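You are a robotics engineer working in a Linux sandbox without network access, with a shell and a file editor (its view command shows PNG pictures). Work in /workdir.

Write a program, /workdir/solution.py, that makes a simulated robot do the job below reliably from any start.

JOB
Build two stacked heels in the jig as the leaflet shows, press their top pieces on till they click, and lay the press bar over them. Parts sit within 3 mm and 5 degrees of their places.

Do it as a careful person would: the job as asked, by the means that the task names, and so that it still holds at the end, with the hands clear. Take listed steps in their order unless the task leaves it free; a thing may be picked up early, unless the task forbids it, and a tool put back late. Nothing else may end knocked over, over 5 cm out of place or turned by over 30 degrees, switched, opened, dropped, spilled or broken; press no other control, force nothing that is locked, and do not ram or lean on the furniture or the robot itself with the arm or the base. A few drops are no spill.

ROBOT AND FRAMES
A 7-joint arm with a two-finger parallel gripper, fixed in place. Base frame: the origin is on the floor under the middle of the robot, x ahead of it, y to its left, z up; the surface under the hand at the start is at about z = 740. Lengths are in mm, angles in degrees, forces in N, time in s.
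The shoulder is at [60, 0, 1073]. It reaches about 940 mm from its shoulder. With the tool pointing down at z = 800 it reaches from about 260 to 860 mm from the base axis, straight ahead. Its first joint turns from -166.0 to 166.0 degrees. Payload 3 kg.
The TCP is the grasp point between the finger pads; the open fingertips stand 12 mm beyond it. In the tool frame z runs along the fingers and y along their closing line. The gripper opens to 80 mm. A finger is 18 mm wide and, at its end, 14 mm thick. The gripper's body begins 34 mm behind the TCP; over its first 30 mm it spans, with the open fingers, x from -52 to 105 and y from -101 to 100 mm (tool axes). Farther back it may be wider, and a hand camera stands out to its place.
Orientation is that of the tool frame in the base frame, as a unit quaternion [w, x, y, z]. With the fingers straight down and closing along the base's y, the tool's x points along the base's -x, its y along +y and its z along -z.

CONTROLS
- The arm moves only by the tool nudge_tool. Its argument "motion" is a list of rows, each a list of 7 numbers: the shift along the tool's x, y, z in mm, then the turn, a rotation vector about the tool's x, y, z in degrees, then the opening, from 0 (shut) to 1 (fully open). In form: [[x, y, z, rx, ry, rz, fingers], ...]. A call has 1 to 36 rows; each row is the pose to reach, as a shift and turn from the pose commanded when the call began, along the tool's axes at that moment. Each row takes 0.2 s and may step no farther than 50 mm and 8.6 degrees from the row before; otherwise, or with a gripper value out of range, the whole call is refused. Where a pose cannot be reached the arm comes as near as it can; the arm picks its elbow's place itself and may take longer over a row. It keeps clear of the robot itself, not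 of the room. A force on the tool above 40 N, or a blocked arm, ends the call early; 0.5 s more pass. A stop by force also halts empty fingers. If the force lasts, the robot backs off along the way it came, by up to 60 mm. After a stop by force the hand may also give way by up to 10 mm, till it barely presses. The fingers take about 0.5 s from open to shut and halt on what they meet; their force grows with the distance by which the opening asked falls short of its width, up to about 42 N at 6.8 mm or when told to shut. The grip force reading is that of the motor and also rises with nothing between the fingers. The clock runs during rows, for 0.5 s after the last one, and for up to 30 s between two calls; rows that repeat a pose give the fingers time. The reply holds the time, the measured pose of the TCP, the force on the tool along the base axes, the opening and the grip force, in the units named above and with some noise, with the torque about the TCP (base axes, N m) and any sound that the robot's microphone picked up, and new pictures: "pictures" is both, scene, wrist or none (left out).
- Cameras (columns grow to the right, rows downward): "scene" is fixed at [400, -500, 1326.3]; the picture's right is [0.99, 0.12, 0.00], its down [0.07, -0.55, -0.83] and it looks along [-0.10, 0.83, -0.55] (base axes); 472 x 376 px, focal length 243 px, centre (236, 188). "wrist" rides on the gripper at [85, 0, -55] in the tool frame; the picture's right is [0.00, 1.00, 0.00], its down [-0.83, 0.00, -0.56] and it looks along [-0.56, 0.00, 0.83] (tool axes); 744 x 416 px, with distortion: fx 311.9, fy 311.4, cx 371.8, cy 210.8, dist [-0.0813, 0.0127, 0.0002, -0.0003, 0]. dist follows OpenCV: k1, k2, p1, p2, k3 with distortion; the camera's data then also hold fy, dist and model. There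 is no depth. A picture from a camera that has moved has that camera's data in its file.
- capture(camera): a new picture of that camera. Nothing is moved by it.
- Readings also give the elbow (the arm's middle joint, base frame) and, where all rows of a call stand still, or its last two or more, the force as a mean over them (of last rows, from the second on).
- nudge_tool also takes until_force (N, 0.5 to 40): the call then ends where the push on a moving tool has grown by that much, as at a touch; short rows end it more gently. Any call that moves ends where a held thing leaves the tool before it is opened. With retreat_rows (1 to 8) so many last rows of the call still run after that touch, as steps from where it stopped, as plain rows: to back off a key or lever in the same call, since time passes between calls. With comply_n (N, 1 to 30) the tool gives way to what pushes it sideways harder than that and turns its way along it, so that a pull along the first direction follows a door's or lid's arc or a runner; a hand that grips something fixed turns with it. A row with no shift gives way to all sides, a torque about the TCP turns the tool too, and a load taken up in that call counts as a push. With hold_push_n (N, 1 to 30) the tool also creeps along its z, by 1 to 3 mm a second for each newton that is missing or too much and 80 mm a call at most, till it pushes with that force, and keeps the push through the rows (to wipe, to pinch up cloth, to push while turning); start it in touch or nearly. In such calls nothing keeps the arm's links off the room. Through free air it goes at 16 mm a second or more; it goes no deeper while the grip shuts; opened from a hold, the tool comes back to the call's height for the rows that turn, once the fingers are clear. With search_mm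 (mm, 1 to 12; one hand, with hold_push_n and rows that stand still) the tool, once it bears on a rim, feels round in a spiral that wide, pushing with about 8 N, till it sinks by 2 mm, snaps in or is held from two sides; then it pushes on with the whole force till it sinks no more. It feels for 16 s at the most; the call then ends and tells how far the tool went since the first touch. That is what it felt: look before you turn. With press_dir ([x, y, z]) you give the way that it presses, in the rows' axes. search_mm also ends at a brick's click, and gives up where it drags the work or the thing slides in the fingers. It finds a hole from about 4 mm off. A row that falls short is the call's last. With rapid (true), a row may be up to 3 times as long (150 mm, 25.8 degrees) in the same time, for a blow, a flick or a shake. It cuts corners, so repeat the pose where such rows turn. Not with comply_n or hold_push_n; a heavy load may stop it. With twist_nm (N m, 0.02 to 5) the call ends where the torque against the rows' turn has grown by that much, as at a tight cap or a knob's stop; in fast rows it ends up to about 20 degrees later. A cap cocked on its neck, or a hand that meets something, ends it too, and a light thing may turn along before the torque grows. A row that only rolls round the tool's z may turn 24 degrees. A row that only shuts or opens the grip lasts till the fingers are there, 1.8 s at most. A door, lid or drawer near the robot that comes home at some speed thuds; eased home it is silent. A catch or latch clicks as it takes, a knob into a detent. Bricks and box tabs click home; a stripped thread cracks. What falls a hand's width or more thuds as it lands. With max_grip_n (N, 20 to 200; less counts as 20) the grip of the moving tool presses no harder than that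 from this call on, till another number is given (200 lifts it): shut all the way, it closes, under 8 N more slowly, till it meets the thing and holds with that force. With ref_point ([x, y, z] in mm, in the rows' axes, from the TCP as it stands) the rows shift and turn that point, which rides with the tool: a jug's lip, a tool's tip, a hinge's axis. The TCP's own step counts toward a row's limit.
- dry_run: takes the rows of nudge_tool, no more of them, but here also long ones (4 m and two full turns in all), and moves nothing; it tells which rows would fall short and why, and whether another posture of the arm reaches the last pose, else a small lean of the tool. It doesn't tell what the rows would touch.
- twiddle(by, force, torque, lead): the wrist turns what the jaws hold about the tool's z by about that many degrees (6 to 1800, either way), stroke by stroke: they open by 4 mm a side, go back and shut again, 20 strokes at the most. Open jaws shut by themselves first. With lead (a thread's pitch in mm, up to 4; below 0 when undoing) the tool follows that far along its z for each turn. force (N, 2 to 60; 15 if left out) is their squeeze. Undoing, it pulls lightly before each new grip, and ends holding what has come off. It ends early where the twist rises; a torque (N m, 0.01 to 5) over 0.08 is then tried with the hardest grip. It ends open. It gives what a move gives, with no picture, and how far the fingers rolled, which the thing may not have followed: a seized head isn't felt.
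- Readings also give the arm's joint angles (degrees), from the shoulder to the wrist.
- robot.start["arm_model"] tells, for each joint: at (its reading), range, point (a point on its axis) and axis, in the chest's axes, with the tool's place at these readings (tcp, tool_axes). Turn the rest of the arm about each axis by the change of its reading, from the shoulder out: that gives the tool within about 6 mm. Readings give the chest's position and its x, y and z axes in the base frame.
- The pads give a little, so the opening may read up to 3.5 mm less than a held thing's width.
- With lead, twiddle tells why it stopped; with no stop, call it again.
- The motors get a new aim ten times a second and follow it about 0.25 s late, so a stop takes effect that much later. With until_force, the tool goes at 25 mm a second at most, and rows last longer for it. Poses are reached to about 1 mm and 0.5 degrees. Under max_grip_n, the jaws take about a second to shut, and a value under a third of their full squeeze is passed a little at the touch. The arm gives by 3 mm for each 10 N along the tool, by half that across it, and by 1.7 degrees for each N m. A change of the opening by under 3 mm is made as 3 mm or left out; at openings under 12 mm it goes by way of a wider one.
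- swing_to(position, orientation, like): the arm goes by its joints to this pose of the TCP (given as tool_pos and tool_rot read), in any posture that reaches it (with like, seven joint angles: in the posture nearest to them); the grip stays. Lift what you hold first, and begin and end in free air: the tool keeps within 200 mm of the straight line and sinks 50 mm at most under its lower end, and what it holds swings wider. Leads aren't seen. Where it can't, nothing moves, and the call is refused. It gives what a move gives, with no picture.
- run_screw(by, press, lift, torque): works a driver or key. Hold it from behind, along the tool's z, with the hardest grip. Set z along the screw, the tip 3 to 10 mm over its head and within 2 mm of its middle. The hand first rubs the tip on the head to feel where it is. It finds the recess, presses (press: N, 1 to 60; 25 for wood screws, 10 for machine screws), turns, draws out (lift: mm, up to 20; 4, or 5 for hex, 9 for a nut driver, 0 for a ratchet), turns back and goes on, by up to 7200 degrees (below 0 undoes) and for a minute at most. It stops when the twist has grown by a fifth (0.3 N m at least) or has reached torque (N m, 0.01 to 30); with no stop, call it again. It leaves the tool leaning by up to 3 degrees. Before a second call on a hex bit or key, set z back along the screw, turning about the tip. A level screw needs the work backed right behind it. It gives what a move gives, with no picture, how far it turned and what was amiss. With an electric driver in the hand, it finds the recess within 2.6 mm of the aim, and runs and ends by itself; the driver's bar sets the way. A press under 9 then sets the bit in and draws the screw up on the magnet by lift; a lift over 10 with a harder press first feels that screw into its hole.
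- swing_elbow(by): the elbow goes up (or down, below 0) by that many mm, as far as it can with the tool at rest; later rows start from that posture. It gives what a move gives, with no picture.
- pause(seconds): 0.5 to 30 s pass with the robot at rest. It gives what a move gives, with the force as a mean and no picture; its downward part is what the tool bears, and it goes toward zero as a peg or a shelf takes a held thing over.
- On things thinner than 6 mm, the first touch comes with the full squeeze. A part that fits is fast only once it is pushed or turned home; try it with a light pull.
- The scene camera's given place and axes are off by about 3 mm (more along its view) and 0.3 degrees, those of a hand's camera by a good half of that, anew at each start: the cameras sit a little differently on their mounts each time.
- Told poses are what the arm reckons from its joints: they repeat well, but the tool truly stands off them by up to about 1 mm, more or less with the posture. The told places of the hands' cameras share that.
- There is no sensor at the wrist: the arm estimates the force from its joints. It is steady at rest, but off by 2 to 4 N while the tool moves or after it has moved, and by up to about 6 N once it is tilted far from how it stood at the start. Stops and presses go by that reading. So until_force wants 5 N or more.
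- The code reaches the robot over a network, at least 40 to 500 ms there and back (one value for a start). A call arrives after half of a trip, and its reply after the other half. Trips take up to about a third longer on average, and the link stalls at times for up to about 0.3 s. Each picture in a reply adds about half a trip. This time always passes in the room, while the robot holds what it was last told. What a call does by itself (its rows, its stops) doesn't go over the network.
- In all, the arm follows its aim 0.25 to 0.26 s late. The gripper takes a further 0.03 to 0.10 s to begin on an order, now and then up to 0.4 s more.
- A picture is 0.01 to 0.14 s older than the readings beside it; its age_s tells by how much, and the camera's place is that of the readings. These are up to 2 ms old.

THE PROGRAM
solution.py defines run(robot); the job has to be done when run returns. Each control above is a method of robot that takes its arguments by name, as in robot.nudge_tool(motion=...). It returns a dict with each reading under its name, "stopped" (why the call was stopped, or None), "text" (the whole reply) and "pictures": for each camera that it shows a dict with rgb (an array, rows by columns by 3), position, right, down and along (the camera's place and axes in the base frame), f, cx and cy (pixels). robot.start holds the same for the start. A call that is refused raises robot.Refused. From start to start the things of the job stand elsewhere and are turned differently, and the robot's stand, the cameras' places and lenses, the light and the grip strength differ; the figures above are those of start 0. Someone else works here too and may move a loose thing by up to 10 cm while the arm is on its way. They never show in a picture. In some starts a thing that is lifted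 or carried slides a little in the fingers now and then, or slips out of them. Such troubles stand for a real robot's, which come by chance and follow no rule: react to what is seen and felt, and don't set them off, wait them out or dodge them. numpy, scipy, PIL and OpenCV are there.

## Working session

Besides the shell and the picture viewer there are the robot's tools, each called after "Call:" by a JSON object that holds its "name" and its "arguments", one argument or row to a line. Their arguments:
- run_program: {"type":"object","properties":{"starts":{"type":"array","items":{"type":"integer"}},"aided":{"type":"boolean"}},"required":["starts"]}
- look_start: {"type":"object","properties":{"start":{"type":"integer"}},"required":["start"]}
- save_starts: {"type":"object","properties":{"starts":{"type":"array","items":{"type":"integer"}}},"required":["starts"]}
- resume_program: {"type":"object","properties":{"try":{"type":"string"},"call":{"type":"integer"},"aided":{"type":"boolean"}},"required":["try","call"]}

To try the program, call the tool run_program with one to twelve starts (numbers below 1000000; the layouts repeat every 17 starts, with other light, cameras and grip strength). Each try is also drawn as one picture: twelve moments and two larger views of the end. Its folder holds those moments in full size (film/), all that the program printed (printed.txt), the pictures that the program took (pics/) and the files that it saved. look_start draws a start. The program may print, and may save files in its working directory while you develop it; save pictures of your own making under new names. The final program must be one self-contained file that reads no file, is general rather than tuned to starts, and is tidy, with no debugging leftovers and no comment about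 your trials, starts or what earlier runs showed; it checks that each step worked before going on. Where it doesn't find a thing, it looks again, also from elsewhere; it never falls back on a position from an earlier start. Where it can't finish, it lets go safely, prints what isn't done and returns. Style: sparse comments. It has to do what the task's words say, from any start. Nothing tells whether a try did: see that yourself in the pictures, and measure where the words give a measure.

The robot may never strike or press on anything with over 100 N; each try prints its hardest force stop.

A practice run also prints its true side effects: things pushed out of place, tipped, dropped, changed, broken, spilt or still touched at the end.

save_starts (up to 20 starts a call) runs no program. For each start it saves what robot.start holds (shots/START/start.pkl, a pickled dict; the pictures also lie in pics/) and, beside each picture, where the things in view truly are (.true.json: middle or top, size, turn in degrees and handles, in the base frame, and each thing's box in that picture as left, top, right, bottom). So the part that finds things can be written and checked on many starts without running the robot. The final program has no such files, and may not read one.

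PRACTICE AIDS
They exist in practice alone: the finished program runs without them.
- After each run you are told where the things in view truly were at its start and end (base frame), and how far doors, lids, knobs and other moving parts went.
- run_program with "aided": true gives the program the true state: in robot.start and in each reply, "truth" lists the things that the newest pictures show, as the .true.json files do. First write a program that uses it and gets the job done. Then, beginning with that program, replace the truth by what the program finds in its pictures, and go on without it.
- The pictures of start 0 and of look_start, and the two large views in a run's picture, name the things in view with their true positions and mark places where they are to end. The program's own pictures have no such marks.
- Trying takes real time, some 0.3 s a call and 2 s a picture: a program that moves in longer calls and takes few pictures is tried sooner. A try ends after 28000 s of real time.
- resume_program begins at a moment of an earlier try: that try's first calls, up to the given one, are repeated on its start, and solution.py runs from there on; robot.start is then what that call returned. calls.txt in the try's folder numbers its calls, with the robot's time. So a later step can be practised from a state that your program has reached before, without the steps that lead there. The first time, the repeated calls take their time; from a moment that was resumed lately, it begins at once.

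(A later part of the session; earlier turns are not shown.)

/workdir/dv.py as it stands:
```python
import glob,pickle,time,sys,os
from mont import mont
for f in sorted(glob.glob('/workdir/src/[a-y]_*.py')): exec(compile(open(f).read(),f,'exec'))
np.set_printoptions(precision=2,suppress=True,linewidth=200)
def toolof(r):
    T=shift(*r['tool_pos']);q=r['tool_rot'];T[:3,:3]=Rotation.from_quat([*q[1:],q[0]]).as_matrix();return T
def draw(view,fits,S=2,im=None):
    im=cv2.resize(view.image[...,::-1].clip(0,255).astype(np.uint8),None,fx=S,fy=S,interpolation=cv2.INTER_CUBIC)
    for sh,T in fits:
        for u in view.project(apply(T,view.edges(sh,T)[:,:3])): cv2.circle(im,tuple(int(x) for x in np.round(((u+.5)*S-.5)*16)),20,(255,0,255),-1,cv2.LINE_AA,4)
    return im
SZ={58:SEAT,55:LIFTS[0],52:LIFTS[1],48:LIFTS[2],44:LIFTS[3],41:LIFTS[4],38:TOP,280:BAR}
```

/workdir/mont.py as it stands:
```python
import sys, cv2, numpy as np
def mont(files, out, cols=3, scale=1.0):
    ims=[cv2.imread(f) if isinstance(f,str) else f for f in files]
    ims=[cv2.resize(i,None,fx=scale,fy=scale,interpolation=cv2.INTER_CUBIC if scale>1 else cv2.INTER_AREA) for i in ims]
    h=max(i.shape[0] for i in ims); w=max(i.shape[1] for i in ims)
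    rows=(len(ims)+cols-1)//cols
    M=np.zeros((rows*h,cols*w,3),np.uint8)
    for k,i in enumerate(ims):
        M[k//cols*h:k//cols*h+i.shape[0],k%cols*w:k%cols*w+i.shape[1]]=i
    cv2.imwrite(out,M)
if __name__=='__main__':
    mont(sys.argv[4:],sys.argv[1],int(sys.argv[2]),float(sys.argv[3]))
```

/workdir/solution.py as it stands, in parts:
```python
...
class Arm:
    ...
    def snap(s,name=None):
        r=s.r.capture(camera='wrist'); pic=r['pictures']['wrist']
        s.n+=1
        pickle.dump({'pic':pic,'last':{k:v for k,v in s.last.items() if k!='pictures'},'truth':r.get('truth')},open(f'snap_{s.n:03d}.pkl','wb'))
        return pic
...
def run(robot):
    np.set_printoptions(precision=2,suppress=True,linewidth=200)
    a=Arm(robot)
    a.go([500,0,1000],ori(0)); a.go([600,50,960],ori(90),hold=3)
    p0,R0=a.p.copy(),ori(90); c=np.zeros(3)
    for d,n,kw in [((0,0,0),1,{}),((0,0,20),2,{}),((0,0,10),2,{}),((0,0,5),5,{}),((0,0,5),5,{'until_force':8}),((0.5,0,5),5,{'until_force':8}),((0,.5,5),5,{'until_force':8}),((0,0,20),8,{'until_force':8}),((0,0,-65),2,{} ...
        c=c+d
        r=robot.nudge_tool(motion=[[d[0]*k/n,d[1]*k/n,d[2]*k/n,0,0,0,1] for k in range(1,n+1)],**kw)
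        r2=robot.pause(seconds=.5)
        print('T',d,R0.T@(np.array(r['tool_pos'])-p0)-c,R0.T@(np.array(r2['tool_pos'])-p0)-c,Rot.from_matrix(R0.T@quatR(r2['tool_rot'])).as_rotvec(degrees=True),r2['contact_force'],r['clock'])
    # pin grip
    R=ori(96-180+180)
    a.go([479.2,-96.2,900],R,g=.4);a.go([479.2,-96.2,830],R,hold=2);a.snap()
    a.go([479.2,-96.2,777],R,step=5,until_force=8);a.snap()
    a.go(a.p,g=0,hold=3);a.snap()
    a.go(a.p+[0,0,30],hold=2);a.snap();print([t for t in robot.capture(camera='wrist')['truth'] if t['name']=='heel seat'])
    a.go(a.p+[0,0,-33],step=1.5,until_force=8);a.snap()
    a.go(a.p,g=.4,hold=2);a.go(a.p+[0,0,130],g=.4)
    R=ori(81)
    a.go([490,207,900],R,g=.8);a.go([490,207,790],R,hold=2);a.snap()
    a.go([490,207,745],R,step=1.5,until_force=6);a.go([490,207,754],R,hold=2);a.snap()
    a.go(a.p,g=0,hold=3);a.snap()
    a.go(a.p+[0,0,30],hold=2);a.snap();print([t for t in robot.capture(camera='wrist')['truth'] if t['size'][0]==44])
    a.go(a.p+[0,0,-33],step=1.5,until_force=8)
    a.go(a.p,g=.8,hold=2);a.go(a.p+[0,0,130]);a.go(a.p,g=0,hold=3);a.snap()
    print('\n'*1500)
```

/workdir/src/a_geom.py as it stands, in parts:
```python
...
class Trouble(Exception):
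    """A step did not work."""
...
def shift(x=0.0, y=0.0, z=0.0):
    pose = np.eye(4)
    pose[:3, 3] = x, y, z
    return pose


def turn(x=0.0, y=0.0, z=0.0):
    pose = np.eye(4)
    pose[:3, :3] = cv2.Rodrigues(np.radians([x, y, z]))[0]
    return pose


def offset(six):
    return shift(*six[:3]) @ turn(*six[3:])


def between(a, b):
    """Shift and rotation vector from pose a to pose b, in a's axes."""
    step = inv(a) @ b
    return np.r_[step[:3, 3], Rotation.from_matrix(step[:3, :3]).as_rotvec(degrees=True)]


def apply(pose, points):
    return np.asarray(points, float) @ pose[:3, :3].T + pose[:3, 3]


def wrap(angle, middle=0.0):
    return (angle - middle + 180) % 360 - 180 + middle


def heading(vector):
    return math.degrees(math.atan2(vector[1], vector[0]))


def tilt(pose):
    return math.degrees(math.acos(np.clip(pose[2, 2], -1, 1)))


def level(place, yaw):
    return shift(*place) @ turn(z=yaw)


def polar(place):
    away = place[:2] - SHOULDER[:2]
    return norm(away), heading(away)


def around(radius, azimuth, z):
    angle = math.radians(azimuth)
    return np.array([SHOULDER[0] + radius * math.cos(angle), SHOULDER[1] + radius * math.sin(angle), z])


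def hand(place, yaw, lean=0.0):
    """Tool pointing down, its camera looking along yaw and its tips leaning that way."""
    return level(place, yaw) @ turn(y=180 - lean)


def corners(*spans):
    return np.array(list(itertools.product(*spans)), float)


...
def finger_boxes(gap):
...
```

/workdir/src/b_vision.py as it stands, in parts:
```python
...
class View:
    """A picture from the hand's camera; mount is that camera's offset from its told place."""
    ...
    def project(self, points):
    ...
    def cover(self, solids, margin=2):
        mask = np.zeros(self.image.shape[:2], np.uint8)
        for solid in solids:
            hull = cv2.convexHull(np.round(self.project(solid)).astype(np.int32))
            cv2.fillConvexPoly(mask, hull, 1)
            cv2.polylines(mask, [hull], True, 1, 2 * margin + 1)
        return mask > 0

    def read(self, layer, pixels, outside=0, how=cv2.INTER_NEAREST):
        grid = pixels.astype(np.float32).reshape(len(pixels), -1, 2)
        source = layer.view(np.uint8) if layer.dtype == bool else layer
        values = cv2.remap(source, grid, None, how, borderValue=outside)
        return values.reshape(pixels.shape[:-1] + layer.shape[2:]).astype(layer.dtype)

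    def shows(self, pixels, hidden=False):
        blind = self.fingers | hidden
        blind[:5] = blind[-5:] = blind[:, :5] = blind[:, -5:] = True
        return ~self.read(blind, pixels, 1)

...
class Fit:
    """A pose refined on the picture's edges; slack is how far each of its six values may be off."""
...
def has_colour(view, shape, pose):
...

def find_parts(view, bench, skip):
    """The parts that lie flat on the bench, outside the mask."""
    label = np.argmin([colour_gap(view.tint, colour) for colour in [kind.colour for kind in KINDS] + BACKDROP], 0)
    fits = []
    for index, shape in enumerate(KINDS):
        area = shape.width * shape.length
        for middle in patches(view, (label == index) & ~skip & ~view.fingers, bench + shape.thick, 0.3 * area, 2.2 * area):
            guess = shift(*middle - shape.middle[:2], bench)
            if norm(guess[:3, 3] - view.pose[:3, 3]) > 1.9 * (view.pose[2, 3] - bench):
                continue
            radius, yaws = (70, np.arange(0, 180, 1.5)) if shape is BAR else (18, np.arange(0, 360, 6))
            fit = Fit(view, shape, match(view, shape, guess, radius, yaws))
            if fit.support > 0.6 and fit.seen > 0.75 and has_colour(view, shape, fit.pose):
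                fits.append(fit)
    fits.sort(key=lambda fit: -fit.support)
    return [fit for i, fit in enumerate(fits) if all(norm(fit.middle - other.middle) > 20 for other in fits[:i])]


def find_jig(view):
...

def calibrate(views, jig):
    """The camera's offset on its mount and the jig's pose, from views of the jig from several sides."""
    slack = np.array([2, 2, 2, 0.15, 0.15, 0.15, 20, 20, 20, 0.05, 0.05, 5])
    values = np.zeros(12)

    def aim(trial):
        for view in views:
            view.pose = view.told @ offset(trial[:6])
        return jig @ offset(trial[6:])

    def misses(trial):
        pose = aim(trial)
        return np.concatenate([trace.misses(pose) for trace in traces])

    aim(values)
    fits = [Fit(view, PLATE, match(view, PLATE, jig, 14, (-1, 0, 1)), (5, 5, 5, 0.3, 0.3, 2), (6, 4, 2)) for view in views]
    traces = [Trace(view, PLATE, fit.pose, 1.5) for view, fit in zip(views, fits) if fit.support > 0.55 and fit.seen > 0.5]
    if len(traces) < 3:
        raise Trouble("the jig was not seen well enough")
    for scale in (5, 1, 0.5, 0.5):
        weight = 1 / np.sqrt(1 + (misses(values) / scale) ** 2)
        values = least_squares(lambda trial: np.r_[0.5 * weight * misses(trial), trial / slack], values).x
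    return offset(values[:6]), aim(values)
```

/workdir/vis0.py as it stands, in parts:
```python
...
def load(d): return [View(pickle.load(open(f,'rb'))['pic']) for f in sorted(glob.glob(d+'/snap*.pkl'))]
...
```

```bash
cd /workdir; cat > src/c_arm.py <<'E'
# ---------------------------------------------------------------- arm

class Arm:
    def __init__(self, robot):
        self.robot, self.mount, self.opening, self.clicks = robot, np.eye(4), FULL_GAP, 0
        self.note(robot.start)
        model, chest = robot.start["arm_model"], np.array(robot.start["chest position"])
        self.zero, self.limits = np.array(model["at"]), np.array(model["range"])
        self.pivots, self.axes = np.array(model["point"]) + chest, np.array(model["axis"])
        self.home = self.pose

    def note(self, reply):
        w, x, y, z = reply["tool_rot"]
        self.reply, self.pose = reply, shift(*reply["tool_pos"])
        self.pose[:3, :3] = Rotation.from_quat([x, y, z, w]).as_matrix()
        self.gap = reply["finger_gap"]
        self.force = np.array(reply.get("mean force", reply["contact_force"]), float)
        self.clicks += "click" in reply["text"].lower()

    def move(self, *goals, step=40.0, settle=0, opening=None, **options):
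        """Goes through the poses in rows of that step; tells whether it got to the end."""
        if opening is not None:
            self.opening = min(opening, FULL_GAP)
        poses, last = [], self.pose
        for goal in goals:
            way = between(last, goal)
            count = max(1, math.ceil(max(norm(way[:3]) / step, norm(way[3:]) / 7.5)))
            poses += [last @ offset(way * (i + 1) / count) for i in range(count)]
            last = goal
        poses += [last] * settle
        now, later = poses[:36], poses[36:]
        rows = [[float(value) for value in (*between(self.pose, pose), self.opening / FULL_GAP)] for pose in now]
        self.note(self.robot.nudge_tool(motion=rows, **options))
        if self.reply["stopped"] or "out of reach" in self.reply["text"]:
            return False
        return self.move(*later, step=step, **options) if later else True

    def jaws(self, opening):
        self.move(settle=4, opening=opening)

    def look(self):
        self.move(settle=1, pictures="wrist")
        return View(self.reply["pictures"]["wrist"], self.pose, self.gap, self.mount)

    def raise_elbow(self):
        aside = turn(z=-polar(self.pose[:3, 3])[1])[1, :3] @ (np.array(self.reply["elbow"]) - SHOULDER)
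        if abs(aside) > 35:
            try:
                self.note(self.robot.swing_elbow(by=100))
            except self.robot.Refused:
                pass

    def chain(self, joints):
        carried, pivots, axes = np.eye(4), [], []
        for pivot, axis, angle in zip(self.pivots, self.axes, joints - self.zero):
            pivots.append(apply(carried, pivot))
            axes.append(carried[:3, :3] @ axis)
            carried = carried @ shift(*pivot) @ turn(*axis * angle) @ shift(*-pivot)
        return carried @ self.home, np.array(pivots), np.array(axes)

    def forearm(self, goal, spare=6.0):
        """Points under the wrist and forearm at that tool pose, or None if it is out of reach."""
        to_flange = goal[:3, 3] - 207 * goal[:3, 2] - SHOULDER
        along = to_flange @ goal[:3, 2]
        if math.hypot(along, norm(to_flange - along * goal[:3, 2]) - 88) > 715.5:
            return None
        joints = np.array([polar(goal[:3, 3])[1], 40, 0, 95, 0, 45, -twist(goal)], float)
        for _ in range(40):
            tool, pivots, axes = self.chain(joints)
            miss = between(tool, goal)
            if norm(miss) < 0.3:
                break
            miss = np.r_[tool[:3, :3] @ miss[:3], 200 * tool[:3, :3] @ np.radians(miss[3:])]
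            rate = np.c_[np.cross(axes, tool[:3, 3] - pivots), 200 * axes]
            change = np.degrees(rate @ np.linalg.solve(rate.T @ rate + 50 * np.eye(6), miss))
            joints += change * min(1, 15 / abs(change).max())
        else:
            return None
        if np.any(joints < self.limits[:, 0] + spare) or np.any(joints > self.limits[:, 1] - spare):
            return None
        sheet = corners(np.arange(-260, 61, 8), np.arange(-62, 131, 8))
        return pivots[5] + sheet @ axes[4:6] - [0, 0, 58]


def twist(tool):
    """The hand's yaw from the outward direction, unwrapped to the wrist's range."""
    return wrap(heading(tool[:3, 1]) - 90 - polar(tool[:3, 3])[1], 45)


def sweep(start, goal):
    """Tool poses from start to goal, going round the robot and the way the wrist can turn."""
    ends = []
    for tool in (start, goal):
        radius, azimuth = polar(tool[:3, 3])
        upright = hand(tool[:3, 3], azimuth + twist(tool))
        ends.append(np.r_[radius, azimuth, tool[2, 3], twist(tool), between(upright, tool)[3:]])
    way = ends[1] - ends[0]
    length = math.hypot(way[0], math.radians(way[1]) * max(ends[0][0], ends[1][0]), way[2])
    count = 1 + int(max(length / 32, (abs(way[1] + way[3]) + norm(way[4:])) / 7.2))
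    return [hand(around(*at[:3]), at[1] + at[3]) @ turn(*at[4:]) for at in np.linspace(*ends, count + 1)]


def box_points(box, spacing, margin):
    spans = [np.linspace(min(span) - margin, max(span) + margin, int((np.ptp(span) + 2 * margin) / spacing) + 2) for span in box]
    points = np.stack(np.meshgrid(*spans), -1).reshape(-1, 3)
    return points[np.any((points == points.min(0)) | (points == points.max(0)), 1)]


BODY = np.vstack([box_points(box, 7, 3) for box in (
    ((-21, 21), (-101, 101), (-60, -PALM)), ((-27, 27), (-102, 102), (-110, -60)),
    ((-52, -20), (-18, 18), (-84, -38)), ((75, 113), (-15, 15), (-86, -48)), ((25, 80), (-7, 7), (-100, -68)),
    ((-45, 45), (-100, 100), (-150, -106)), ((-48, 48), (-48, 48), (-215, -150)))])


def finger_points(gap, margin):
    points = np.vstack([box_points(box, 3.5, margin) for box in finger_boxes(gap)])
    return np.c_[np.clip(points[:, 0], -11, 11) * np.where(points[:, 2] > 5, 9 / (9 + margin), 1),
                 points[:, 1], np.minimum(points[:, 2], FINGERTIP)]


E
cat > src/d_site.py <<'E'
# ---------------------------------------------------------------- the bench and what stands on it

class Part:
    def __init__(self, fit):
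        self.shape, self.pose, self.range = fit.shape, fit.pose, fit.range
        self.placed = False

    @property
    def middle(self):
        return apply(self.pose, self.shape.middle)

    def pins(self):
        if self.shape is not SEAT:
            return []
        return [apply(self.pose, corners((x - 3, x + 3), (-3, 3), (0, PIN_TOP))) for x in (-PIN_X, PIN_X)]

    def solids(self):
        return [apply(self.pose, self.shape.solid), *self.pins()]


class Site:
    """What is known of the bench, with its obstacles as a map of heights."""
    CELL, SIZE = 2.0, 1200

    def __init__(self, jig):
        self.jig, self.bench, self.parts = jig, jig[2, 3], []
        self.free = np.zeros((self.SIZE,) * 2, bool)
        self.fixed = np.full((self.SIZE,) * 2, self.bench, np.float32)
        self.posts = [apply(jig, corners((x - 5, x + 5), (-5, 5), (0, POST_TOP))) for x in (-POST_X, POST_X)]
        bolts = [corners((x - 7, x + 7), (y - 7, y + 7), (PLATE_TOP,)) for x in (-133, 133) for y in (-47, 58)]
        for solid in (JIG_BASE, PLATE.solid, corners((-105, 105), (-34, 58), (PLATE_TOP,)), *bolts):
            self.stamp(self.fixed, apply(jig, solid))
        for post in self.posts:
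            self.stamp(self.fixed, post)

    def cells(self, points):
        return np.clip(np.round(points[..., :2] / self.CELL).astype(np.int32) + self.SIZE // 2, 0, self.SIZE - 1)

    def at(self, layer, points):
        cells = self.cells(points)
        return layer[cells[..., 1], cells[..., 0]]

    def stamp(self, heights, solid):
        hull = cv2.convexHull(self.cells(solid))
        x, y, width, height = cv2.boundingRect(hull)
        inside = cv2.fillConvexPoly(np.zeros((height, width), np.uint8), hull - [x, y], 1)
        window = heights[y:y + height, x:x + width]
        np.maximum(window, inside * solid[:, 2].max(), out=window)

    def heights(self, without=None):
        heights = self.fixed.copy()
        for part in self.parts:
            if part is not without:
                for solid in part.solids():
                    self.stamp(heights, solid)
        return heights

    def clearance(self, heights, points):
        return np.min(points[:, 2] - self.at(heights, points))

    def map_clutter(self, views):
        """Whatever hides the bench in all views and is no known thing counts as a tall obstacle."""
        axis = (np.arange(0, self.SIZE, 2) + 0.5 - self.SIZE // 2) * self.CELL
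        plane = np.dstack([*np.meshgrid(axis, axis), np.full((len(axis),) * 2, self.bench)])
        bare, seen = np.zeros((2, len(axis), len(axis)), bool)
        for view in views:
            pixels = view.project(plane)
            shown = view.shows(pixels) & (norm(plane - view.pose[:3, 3], axis=2) < 750)
            seen |= shown
            bare |= shown & view.read(view.bench, pixels)
        bare = ndimage.binary_opening(bare, iterations=2)
        labels = ndimage.label(bare)[0]
        sizes = np.bincount(labels.ravel())[1:]
        hull = cv2.convexHull(np.argwhere(labels == 1 + sizes.argmax())[:, ::-1])
        top = cv2.fillConvexPoly(np.zeros(bare.shape, np.uint8), hull, 1) > 0
        in_jig = apply(inv(self.jig), plane)
        known = ndimage.binary_dilation(self.at(self.heights(), plane) > self.bench + 1, iterations=3)
        clutter = ndimage.binary_opening(top & seen & ~bare & ~known, np.ones((7, 7)))
        heights = np.where(clutter, 130.0, 0.0)
        stand = self.find_leaflet(bare, clutter)
        if stand is None:
            heights[clutter & (in_jig[..., 1] > 130)] = 270
        else:
            x, y, _ = np.moveaxis(apply(inv(stand), plane), 2, 0)
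            under = (abs(x) < 220) & (y > -12) & (y < 210)
            heights[under] = np.clip(16 + 1.65 * y[under], 0, 270)
        grow = np.ones((2, 2), np.float32)
        self.fixed = np.maximum(self.fixed, self.bench + np.kron(heights, grow)).astype(np.float32)
        self.free = np.kron(ndimage.binary_erosion(top & seen, iterations=8), grow) > 0

    def find_leaflet(self, bare, clutter):
        """The pose of the leaflet's foot: a straight edge behind the jig, with bare bench before and beside it."""
        grid = np.dstack([*np.meshgrid(np.arange(-560, 560, 4), np.arange(100, 500, 4)), np.zeros((100, 280))])
        pattern = np.zeros((16, 115), np.float32)
        pattern[:4], pattern[4:, :5], pattern[4:, -5:], pattern[4:, 5:-5] = 1, 1, 1, -0.5
        results = []
        for yaw in range(-20, 21):
            frame = self.jig @ turn(z=yaw)
            column, row = np.moveaxis(self.cells(apply(frame, grid)) // 2, 2, 0)
            score = cv2.matchTemplate(np.float32(bare[row, column]) - clutter[row, column], pattern, cv2.TM_CCORR)
            y, x = np.unravel_index(score.argmax(), score.shape)
            results.append((score.max() / abs(pattern).sum(), frame @ shift(*grid[y + 4, x + 57] - [0, 2, 0])))
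        score, pose = max(results, key=lambda result: result[0])
        return pose if score > 0.7 else None

    def observe(self, view):
        """Updates the loose parts from a view; returns those that it shows."""
        skip = view.cover([apply(self.jig, JIG_BASE)] + [solid for part in self.parts if part.placed for solid in part.solids()])
        fits, found = find_parts(view, self.bench, skip), []
        for shape in KINDS:
            new = [fit for fit in fits if fit.shape is shape]
            old = [part for part in self.parts if part.shape is shape and not part.placed]
            gaps = np.array([[norm(fit.middle - part.middle) for part in old] for fit in new]).reshape(len(new), len(old))
            pairs = {i: j for i, j in zip(*linear_sum_assignment(np.sqrt(gaps)))}
            for i, fit in enumerate(new):
                gap = gaps[i, pairs[i]] if i in pairs else math.inf
                if gap > 25 and self.missing(shape):
                    self.parts.append(Part(fit))
                    found.append(self.parts[-1])
                elif gap < 160:
                    part = old[pairs[i]]
                    if gap > 4 or fit.range < max(1.2 * part.range, 260):
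                        part.pose, part.range = fit.pose, fit.range
                    found.append(part)
        return found

    def missing(self, shape):
        return (1 if shape is BAR else 2) - sum(part.shape is shape for part in self.parts)


# ---------------------------------------------------------------- grips

class Grip:
    """A way to hold a part: the tool's pose in the part's frame."""

    def __init__(self, place, yaw, width, cost, lean=0.0, roll=0.0, play=12.0, final=False):
        self.held = hand(place, yaw, lean)
        self.tool = self.held @ turn(x=roll)
        self.width, self.opening, self.final = width, min(width + play, FULL_GAP), final
        self.cost = cost + abs(lean) + 2 * abs(roll) + (12 - play)


def tip_height(lean, above=2.0):
    return above + FINGERTIP * math.cos(math.radians(lean)) + 9 * abs(math.sin(math.radians(lean)))


def fitting_grips(shape, side):
    """Grips with which the hand clears the posts in the jig: jaws across it, the camera toward its middle."""
    yaw = 0 if side > 0 else 180
    if shape is SEAT:
        return [Grip((-side * PIN_X, 0, PIN_TOP - PALM + 6), yaw, 5, 0, final=True)]
    if shape is BAR:
        return [Grip((x, 0, tip_height(0, above) + abs(roll) / 2), yaw, shape.length, abs(x) / 3 + 2 * above - yaw / 100,
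                     roll=roll, play=play, final=True)
                for x in (0, -10, 10, -20, 20) for above in (3, 11.5) for yaw in (0, 180)
                for roll in (0, -3, 3) for play in (12, 5)]
    return [Grip((0, shape.middle[1], tip_height(0)), yaw, shape.length, 0, play=play, final=True) for play in (12, 6)]


def fetching_grips(shape):
    """All other grips, to bring a part out of a tight or far place."""
    leans = [0] + [way * lean for lean in (8, 16, 23, 29, 35, 40, 44) for way in (1, -1)]
    if shape is SEAT:
        lines = [((x, 0), yaw, 5, abs(yaw) / 10) for x in (-PIN_X, PIN_X) for yaw in (0, -15, 15, -30, 30)]
        lines.append(((0, 0), 90, 2 * PIN_X + 5, 12))
    elif shape is BAR:
        lines = [((x, 0), 0, shape.length, abs(x) / 2) for x in range(-120, 121, 20)]
    else:
        radius = shape.width / 2
        centre = np.array([0, shape.length - FLAT - radius])
        lines = [((x, shape.middle[1]), 0, shape.length, 2 * abs(x)) for x in (0, -3, 3)]
        lines += [((0, centre[1] - y), 90, shape.width, abs(y - 6)) for y in (0, 6, 14)]
        for x in (-radius, radius):
            to_corner = np.array([x, -FLAT]) - centre
            far = norm(to_corner) - 0.8
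            lines.append((centre + to_corner / norm(to_corner) * (far - radius) / 2, heading(to_corner) - 90, far + radius, 22))
    return [Grip((*place, PIN_TOP - PALM + 7 if shape is SEAT else tip_height(lean, 1.5)), yaw + flip, width, 100 + cost, lean, play=play)
            for place, yaw, width, cost in lines for flip in (0, 180) for lean in leans for play in (12, 6)]


E
cat > src/e_job.py <<'E'
# ---------------------------------------------------------------- the job

class Job:
    def __init__(self, robot):
        self.arm, self.site = Arm(robot), None
        self.part = self.grip = self.in_hand = None
        self.stacks = {}

    # moving about

    def travel(self, goal, margin=14.0):
        """Moves to the pose, or to above it, no lower than the obstacles on the way allow."""
        arm, site = self.arm, self.site
        path = sweep(arm.pose, goal)
        if site:
            heights = cv2.dilate(site.heights(self.part), cv2.getStructuringElement(cv2.MORPH_ELLIPSE, (15, 15)))
            points = [BODY, finger_points(arm.gap, 0), finger_points(max(arm.gap, arm.opening), 0)]
            if self.part:
                solid = self.part.shape.solid
                points.append(apply(self.in_hand, np.vstack([solid, solid / 2])))
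            points = np.vstack(points)
            rises = [max(0, margin - site.clearance(heights, apply(pose, points))) for pose in path]
            rises = ndimage.grey_dilation(ndimage.maximum_filter1d(rises, 3), structure=-18.0 * abs(np.arange(-8, 9)), mode="nearest")
            path = [shift(z=rise) @ pose for pose, rise in zip(path, rises)]
        if not arm.move(path[0], *path, step=45):
            raise Trouble("the arm was stopped on its way")

    def rise(self, height, step=25.0):
        return self.arm.move(shift(z=height) @ self.arm.pose, step=step)

    def view_from(self, radius, azimuth, height):
        self.travel(hand(around(radius, azimuth, BENCH + height), azimuth, -18))
        return self.arm.look()

    # getting to know the bench

    def locate_jig(self):
        arm = self.arm
        first = polar(arm.pose[:3, 3])[1]
        for swing in (0, 35, -35, 70, -70, 110, -110):
            fit = find_jig(self.view_from(540, float(np.clip(first + swing, -140, 140)), 330))
            if fit:
                break
        else:
            raise Trouble("the jig was not found")
        radius, azimuth = polar(fit.middle)
        views = [self.view_from(min(radius + 10, 640), azimuth, 260)]
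        jig = (find_jig(views[0]) or fit).pose
        for yaw, lean in ((180, 0), (180, -25), (90, 0), (15, -25), (15, 0)):
            self.travel(jig @ shift(y=10) @ turn(z=yaw) @ hand((-45 - 2.5 * lean, 0, 175), 0, lean))
            views.append(arm.look())
        arm.mount, jig = calibrate(views, jig)
        self.site = Site(level(jig[:3, 3], heading(jig[:, 0])))

    def survey(self, turned=0.0):
        middle = polar(self.site.jig[:3, 3])[1] + turned
        stations = [(430, swing, 300) for swing in (-15, -45)] + [(650, swing, 290) for swing in range(-50, 51, 20)]
        stations += [(430, swing, 300) for swing in (45, 15)]
        views = [self.view_from(radius, middle + swing, height) for radius, swing, height in stations]
        for view in views:
            self.site.observe(view)
        return views

    # taking a part

    def allows(self, pose, grip, heights, spare=6.0):
        tool, site = pose @ grip.tool, self.site
        if site.clearance(heights, apply(tool, BODY)) < 0:
            return False
        if site.clearance(heights, apply(tool, finger_points(grip.opening, 0.7))) < 0.8:
            return False
        forearm = self.arm.forearm(tool, spare)
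        return forearm is not None and site.clearance(heights, forearm) > 0

    def choose_grip(self, part, side):
        heights = self.site.heights(part)
        for grip in sorted(fitting_grips(part.shape, side) + fetching_grips(part.shape), key=lambda grip: grip.cost):
            if self.allows(part.pose, grip, heights):
                return grip
        raise Trouble(f"the hand cannot get at the {part.shape.name}")

    def choose_part(self, shape, side):
        loose = [part for part in self.site.parts if part.shape is shape and not part.placed]
        if not loose:
            raise Trouble(f"no {shape.name} was found")
        return max(loose, key=lambda part: side * apply(inv(self.site.jig), part.middle)[0])

    def approach(self, part, side):
        """Hovers over the part till a fresh look confirms the planned grip."""
        arm = self.arm
        for _ in range(5):
            grip = self.choose_grip(part, side)
            arm.opening = max(grip.opening, 60)
            hover = shift(z=170 if part.shape is BAR else 75) @ part.pose @ grip.tool
            if part.shape is BAR:
                hover = hover @ shift(x=65)
            self.travel(hover)
            arm.raise_elbow()
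            if part not in self.site.observe(arm.look()):
                raise Trouble(f"the {part.shape.name} is gone")
            planned, grip = part.pose @ grip.tool, self.choose_grip(part, side)
            change = between(planned, part.pose @ grip.tool)
            if norm(change[:3]) < 25 and norm(change[3:]) < 10:
                return grip
        raise Trouble(f"the {part.shape.name} does not stay in place")

    def take(self, part, grip):
        arm, tool = self.arm, part.pose @ grip.tool
        arm.move(shift(z=arm.pose[2, 3] - tool[2, 3]) @ tool, opening=grip.opening, settle=2)
        if not (arm.move(shift(z=14) @ tool, step=5, until_force=10) and arm.move(shift(z=11) @ tool, tool, step=2.5, until_force=8)):
            self.rise(60)
            raise Trouble(f"the hand met something on its way to the {part.shape.name}")
        arm.jaws(0)
        if not -4.5 < arm.gap - grip.width < 2.5:
            arm.jaws(grip.opening)
            self.rise(60)
            raise Trouble(f"the jaws missed the {part.shape.name}")
        self.part, self.grip = part, grip
        self.in_hand = inv(shift(z=arm.pose[2, 3] - tool[2, 3]) @ grip.held)
        self.rise(25, 10)
        self.check_hold()

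    def check_hold(self):
        """Looks how the part sits in the fingers."""
        shape = self.part.shape
        view = self.arm.look()
        if self.arm.gap < 2:
            raise Trouble(f"the {shape.name} slipped out of the fingers")
        fit = Fit(view, shape, self.in_hand, (1.5, 1.5, 0.7, 1, 1.5, 2), (7, 4, 2.5, 1.5))
        self.in_hand = inv(view.tool) @ fit.pose
        return view

    def let_go(self):
        self.arm.jaws(self.arm.gap + min(10, self.grip.opening - self.grip.width + 1))
        self.part.pose = self.arm.pose @ self.in_hand
        self.part = None

    # setting it down again

    def parking_place(self, side):
        site, part = self.site, self.part
        heights = site.heights(part)
        roomy = cv2.dilate(heights, cv2.getStructuringElement(cv2.MORPH_ELLIPSE, (13, 13)))
        here = self.arm.pose @ self.in_hand
        final = min(fitting_grips(part.shape, side), key=lambda grip: grip.cost)
        options = corners(range(-400, 401, 20), range(-400, 401, 20), range(-90, 91, 15))
        for x, y, yaw in sorted(options, key=lambda option: norm(option[:2]) + abs(option[2])):
            pose = level((here[0, 3] + x, here[1, 3] + y, site.bench), heading(here[:, 0]) + yaw)
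            foot = apply(pose, part.shape.solid)
            if (330 < polar(pose[:3, 3])[0] < 755 and site.at(site.free, foot).all() and site.clearance(roomy, foot) > -1
                    and self.allows(pose, final, roomy, 16) and self.allows(pose, self.grip, roomy)):
                return pose
        raise Trouble(f"there is no room to set the {part.shape.name} down")

    def park(self, side):
        arm, place = self.arm, self.parking_place(side)
        self.travel(shift(z=25) @ place @ inv(self.in_hand))
        tool = place @ inv(self.in_hand)
        arm.move(shift(z=5) @ tool, step=5, until_force=8)
        arm.move(shift(z=-1.5) @ tool, step=1, until_force=5)
        self.let_go()
        self.rise(45)

    # fitting it

    def line_up(self, pose, within, tries=4):
        """Brings the held part to the pose, correcting till none of its corners is off sideways."""
        arm, tool = self.arm, pose @ inv(self.in_hand)
        shape = self.part.shape
        marks = shape.solid if shape in (SEAT, BAR) else corners((-PIN_X, PIN_X), (0,), (0,))
        for _ in range(tries):
            if not arm.move(tool, step=4, settle=1, until_force=8):
                return False
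            if norm((apply(arm.pose @ self.in_hand, marks) - apply(pose, marks))[:, :2], axis=1).max() < within:
                break
        return True

    def insert(self, side):
        arm, site, part = self.arm, self.site, self.part
        shape = part.shape
        floor = BASE_TOP + sum(layer.thick for layer in KINDS[:KINDS.index(shape)])
        entry = {SEAT: PLATE_TOP, BAR: POST_TOP}.get(shape, BASE_TOP + PIN_TOP) - floor
        home = self.stacks.get(side, site.jig @ shift(side * POCKET_X)) @ shift(z=floor)
        self.travel(shift(z=entry + 16) @ home @ inv(self.in_hand))
        view = self.check_hold()
        hidden = view.cover([apply(view.tool @ self.in_hand, shape.solid), *site.posts]
                            + [solid for other in site.parts if other.placed for solid in other.solids()], 3)
        Fit(view, PLATE, site.jig, (0.7, 0.7, 0.7, 0.1, 0.1, 0.3), (3, 2, 1.5), hidden)
        self.line_up(shift(z=entry + 2) @ home, 0.5 if shape is SEAT else 1.2 if shape is BAR else 0.8)
        tool = home @ inv(self.in_hand)
        short = max(0, home[2, 3] - floor + BASE_TOP + PIN_TOP + 1.5 - PALM - tool[2, 3]) if shape in LIFTS else 0
        left = lambda: arm.pose[2, 3] - tool[2, 3]
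        arm.move(shift(z=-min(10, left() + 2)) @ arm.pose, step=1, until_force=8)
        if entry > 10 and left() < entry - 4:
            arm.move(shift(z=short + 3 - left()) @ arm.pose, step=3, until_force=10)
            arm.move(shift(z=(short or -2) - left()) @ arm.pose, step=1, until_force=6)
        if shape is TOP:
            arm.move(shift(z=-left() - 12) @ arm.pose, step=0.7, until_force=28)
        if left() > short + 2:
            raise Trouble(f"the {shape.name} did not go home: {left():.1f}")
        self.let_go()
        part.placed = True
        arm.move(shift(z=site.bench + 125 - arm.pose[2, 3]) @ arm.pose, step=15)
        arm.move(arm.pose @ shift(x=-15), opening=FULL_GAP, settle=2)
        view = arm.look()
        fit = Fit(view, shape, home, (1.5, 1.5, 1, 1, 1, 3))
        Fit(view, PLATE, site.jig, (0.7, 0.7, 0.7, 0.1, 0.1, 0.3), (3, 2, 1.5),
            view.cover([solid for other in site.parts if other.placed for solid in other.solids()], 3))
        part.pose = home

    def fit_part(self, shape, side):
        for _ in range(4):
            part = self.choose_part(shape, side)
            grip = self.approach(part, side)
            self.take(part, grip)
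            if grip.final:
                return self.insert(side)
            self.park(side)

    def run(self):
        self.locate_jig()
        self.site.map_clutter(self.survey())
        for shape in LAYERS:
            for side in (-1, 1):
                self.fit_part(shape, side)
        self.fit_part(BAR, 0)
        self.rise(80)


def run(robot):
    job = Job(robot)
    try:
        job.run()
    except Trouble as trouble:
        print(trouble)
E
sed -i 's/fit = Fit(view, shape, self.in_hand, /fit = Fit(view, shape, view.tool @ self.in_hand, /' src/e_job.py
python3 - <<'E'
s=open('/workdir/src/b_vision.py').read()
s=s.replace("""            if fit.support > 0.6 and fit.seen > 0.75 and has_colour(view, shape, fit.pose):
""","""            ring = view.project(apply(fit.pose, rim(shape.outline, 0, 0)[:, :3] + 9 * rim(shape.outline, 0, 0)[:, 3:6]))
            alone = view.read(view.bench, ring).mean() > 0.3
            if fit.support > 0.6 and fit.seen > 0.75 and alone and has_colour(view, shape, fit.pose):
""")
open('/workdir/src/b_vision.py','w').write(s)
E
cat > src/z_dev.py <<'E'


# ======== DEV ========
import pickle as _pk, time as _tm, traceback as _tb, builtins as _bi
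np.set_printoptions(precision=2, suppress=True, linewidth=220)
_LOG = open('log.txt', 'w'); _N = [0]; _EV = []; _JOB = []
def _log(*a): _bi.print(*a, file=_LOG, flush=True)
def print(*a): _log('PRINT', *a); _EV.append(f'[{_N[0]}] ' + ' '.join(map(str, a)))
def _p(T): return np.r_[T[:3, 3], heading(T[:, 0]), tilt(T)]
class _Proxy:
    def __init__(s, r): s._r = r; s.start = r.start; s.Refused = r.Refused
    def __getattr__(s, name):
        def f(**kw):
            _N[0] += 1
            r = getattr(s._r, name)(**kw)
            m = kw.get('motion')
            known = ('clock', 'tool_', 'contact_force', 'mean force', 'moment', 'finger_gap', 'grasp_force', 'joint', 'elbow', 'chest', 'stops so far', 'pictures')
            extra = ' | '.join(l[:150] for l in r['text'].split('\n') if not l.startswith(known))
            extra = extra.replace('the force on the tool changed by as much as was asked', 'TOUCH').split('; the commanded pose')[0] + (' CLICK' if 'click' in r['text'] else '') + (' THUD' if 'thud' in r['text'] else '')
            _log(f' {_N[0]} t={r.get("clock")}', name if not m else f'{len(m)}x{np.round(m[-1], 1).tolist()}', {k: v for k, v in kw.items() if k != 'motion'} or '', '->', r.get('tool_pos'), 'F', r.get('contact_force'), 'g', r.get('finger_gap'), 'q', [int(x) for x in r.get('joint angles', [])], extra)
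            for k, pic in r['pictures'].items():
                j = _JOB[0]
                _pk.dump({'pic': {**pic, 'rgb': cv2.imencode('.png', pic['rgb'])[1]}, 'last': {k: v for k, v in r.items() if k != 'pictures'}, 'mount': j.arm.mount, 'jig': j.site.jig if j.site else None,
                          'parts': [(p.shape.name, p.pose, p.placed) for p in j.site.parts] if j.site else [], 'held': (j.part.shape.name, j.in_hand) if j.part else None}, open(f'v{_N[0]:04d}{k[0]}.pkl', 'wb'))
            return r
        return f
def _wrap(cls, name, after=None, before=None):
    f = getattr(cls, name)
    def g(self, *a, **k):
        if before: _log(name.upper(), before(self, *a, **k))
        t = _tm.time()
        try: r = f(self, *a, **k)
        except Trouble as e:
            if not hasattr(e, 'logged'): e.logged = 1; print('trouble:', e)
            raise
        if after: _log(name.upper() + ' =', after(self, r, *a), f'({_tm.time() - t:.1f}s)')
        return r
    setattr(cls, name, g)
_fi = Fit.__init__
def _fit(self, view, shape, guess, *a, **k):
    _fi(self, view, shape, guess, *a, **k)
    who = _tb.extract_stack(limit=2)[0].name
    if who not in ('find_parts', 'calibrate', 'find_strays', 'best_fit'): _log('   fit', who, shape.name, 'chg', self.change, f'sup {self.support:.2f} seen {self.seen:.2f}')
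Fit.__init__ = _fit
_wrap(Job, 'fit_part', before=lambda s, sh, side: (sh.name, side))
_wrap(Job, 'locate_jig', after=lambda s, r: (_p(s.site.jig), between(np.eye(4), s.arm.mount)))
_wrap(Job, 'survey', after=lambda s, r, *a: '; '.join(f'{p.shape.name} {p.middle[:2].round()} {heading(p.pose[:, 0]):.0f}' for p in s.site.parts))
_wrap(Job, 'choose_grip', after=lambda s, r, part, *a: (part.shape.name, _p(part.pose), 'cost', round(r.cost, 1), 'w', round(r.width, 1), r.tool[:3, 3], round(heading(r.tool[:, 1]) - 90), 'lean', round(180 - tilt(r.tool))))
_wrap(Job, 'parking_place', after=lambda s, r, *a: _p(r))
_wrap(Site, 'find_leaflet', after=lambda s, r, *a: None if r is None else _p(r @ shift(y=96.5)))
_wrap(Site, 'map_clutter', after=lambda s, r, *a: cv2.imwrite('map.png', np.dstack([np.clip((s.heights() - s.bench) * 4, 0, 255), np.clip(s.heights() - s.bench, 0, 255), s.free * 60])[100:1150, 450:][::-1].astype(np.uint8)))
_ji = Job.__init__
def _job(self, r): _JOB.append(self); _ji(self, r)
Job.__init__ = _job
_run = run
def run(robot):
    t = _tm.process_time()
    try: _run(_Proxy(robot))
    except Exception: print(_tb.format_exc()[-900:])
    _bi.print('\n'.join(_EV), f'cpu {_tm.process_time() - t:.0f}s')
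E
cat > build.sh <<'E'
cd /workdir; if [ "$1" = final ]; then cat src/[a-y]_*.py > solution.py; else cat src/[a-y]_*.py src/z_dev.py $1 > solution.py; fi; python3 -m py_compile solution.py && wc -l solution.py
E
cat >> dv.py <<'E'
BY={k.name:k for k in KINDS+[PLATE]}
def lv(run,n):
    d=pickle.load(open(glob.glob(f'/workdir/runs/{run}/v{n:04d}w.pkl')[0],'rb'));d['pic']['rgb']=cv2.imdecode(d['pic']['rgb'],1)
    return View(d['pic'],toolof(d['last']),d['last']['finger_gap'],d['mount']),d
def nums(run): return sorted(int(os.path.basename(f)[1:5]) for f in glob.glob(f'/workdir/runs/{run}/v*w.pkl'))
E
sh build.sh
```

```text
996 solution.py
```

Call:
{"name": "run_program", "arguments": {
  "starts": [6],
  "aided": true
}}

```text
start 6: the program ran to its end; ended at 118 s after 51 calls; force stops 0; side effects: heel seat l is still touched; picture: runs/008_start6/film.png
truly, at the start (base frame, mm): heel seat middle [512.0, 445.0, 773.0], turned -97.0 degrees; heel lift middle [616.0, 402.0, 744.0], turned 140.0 degrees; heel lift middle [705.0, 187.0, 744.0], turned -55.0 degrees; heel lift middle [377.0, 177.0, 744.0], turned 1.0 degrees; heel lift middle [494.0, 156.0, 744.0], turned 24.0 degrees; heel lift middle [632.0, 274.0, 744.0], turned -12.0 degrees; heel seat middle [400.0, -291.0, 773.0], turned 36.0 degrees; heel lift middle [455.0, 19.0, 744.0], turned -146.0 degrees; heel lift middle [539.0, -557.0, 744.0], turned -98.0 degrees; heel lift middle [505.0, -197.0, 744.0], turned 127.0 degrees; heel lift middle [635.0, -306.0, 744.0], turned 80.0 degrees; heel lift middle [393.0, -192.0, 744.0], turned 166.0 degrees; press bar middle [732.0, -210.0, 748.0], turned -92.0 degrees; top piece middle [742.0, 388.0, 745.0], turned -34.0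 degrees; top piece middle [732.0, 108.0, 745.0], turned -27.0 degrees
truly, at the end (base frame, mm): heel seat middle [597.0, 57.0, 785.0], turned -89.0 degrees; heel lift middle [616.0, 402.0, 744.0], turned 140.0 degrees; heel lift middle [705.0, 187.0, 744.0], turned -55.0 degrees; heel lift middle [377.0, 177.0, 744.0], turned 1.0 degrees; heel lift middle [494.0, 156.0, 744.0], turned 24.0 degrees; heel lift middle [632.0, 274.0, 744.0], turned -12.0 degrees; heel seat middle [400.0, -291.0, 773.0], turned 36.0 degrees; heel lift middle [455.0, 19.0, 744.0], turned -146.0 degrees; heel lift middle [539.0, -557.0, 744.0], turned -98.0 degrees; heel lift middle [505.0, -197.0, 744.0], turned 127.0 degrees; heel lift middle [635.0, -306.0, 744.0], turned 80.0 degrees; heel lift middle [393.0, -192.0, 744.0], turned 166.0 degrees; press bar middle [732.0, -210.0, 748.0], turned -92.0 degrees; top piece middle [732.0, 108.0, 745.0], turned -27.0 degrees; leaflet middle [951.0, -45.0, 873.0], turned -87.0 degrees
[51] trouble: the heel seat did not go home: 2.1
[51] the heel seat did not go home: 2.1 cpu 8s
```

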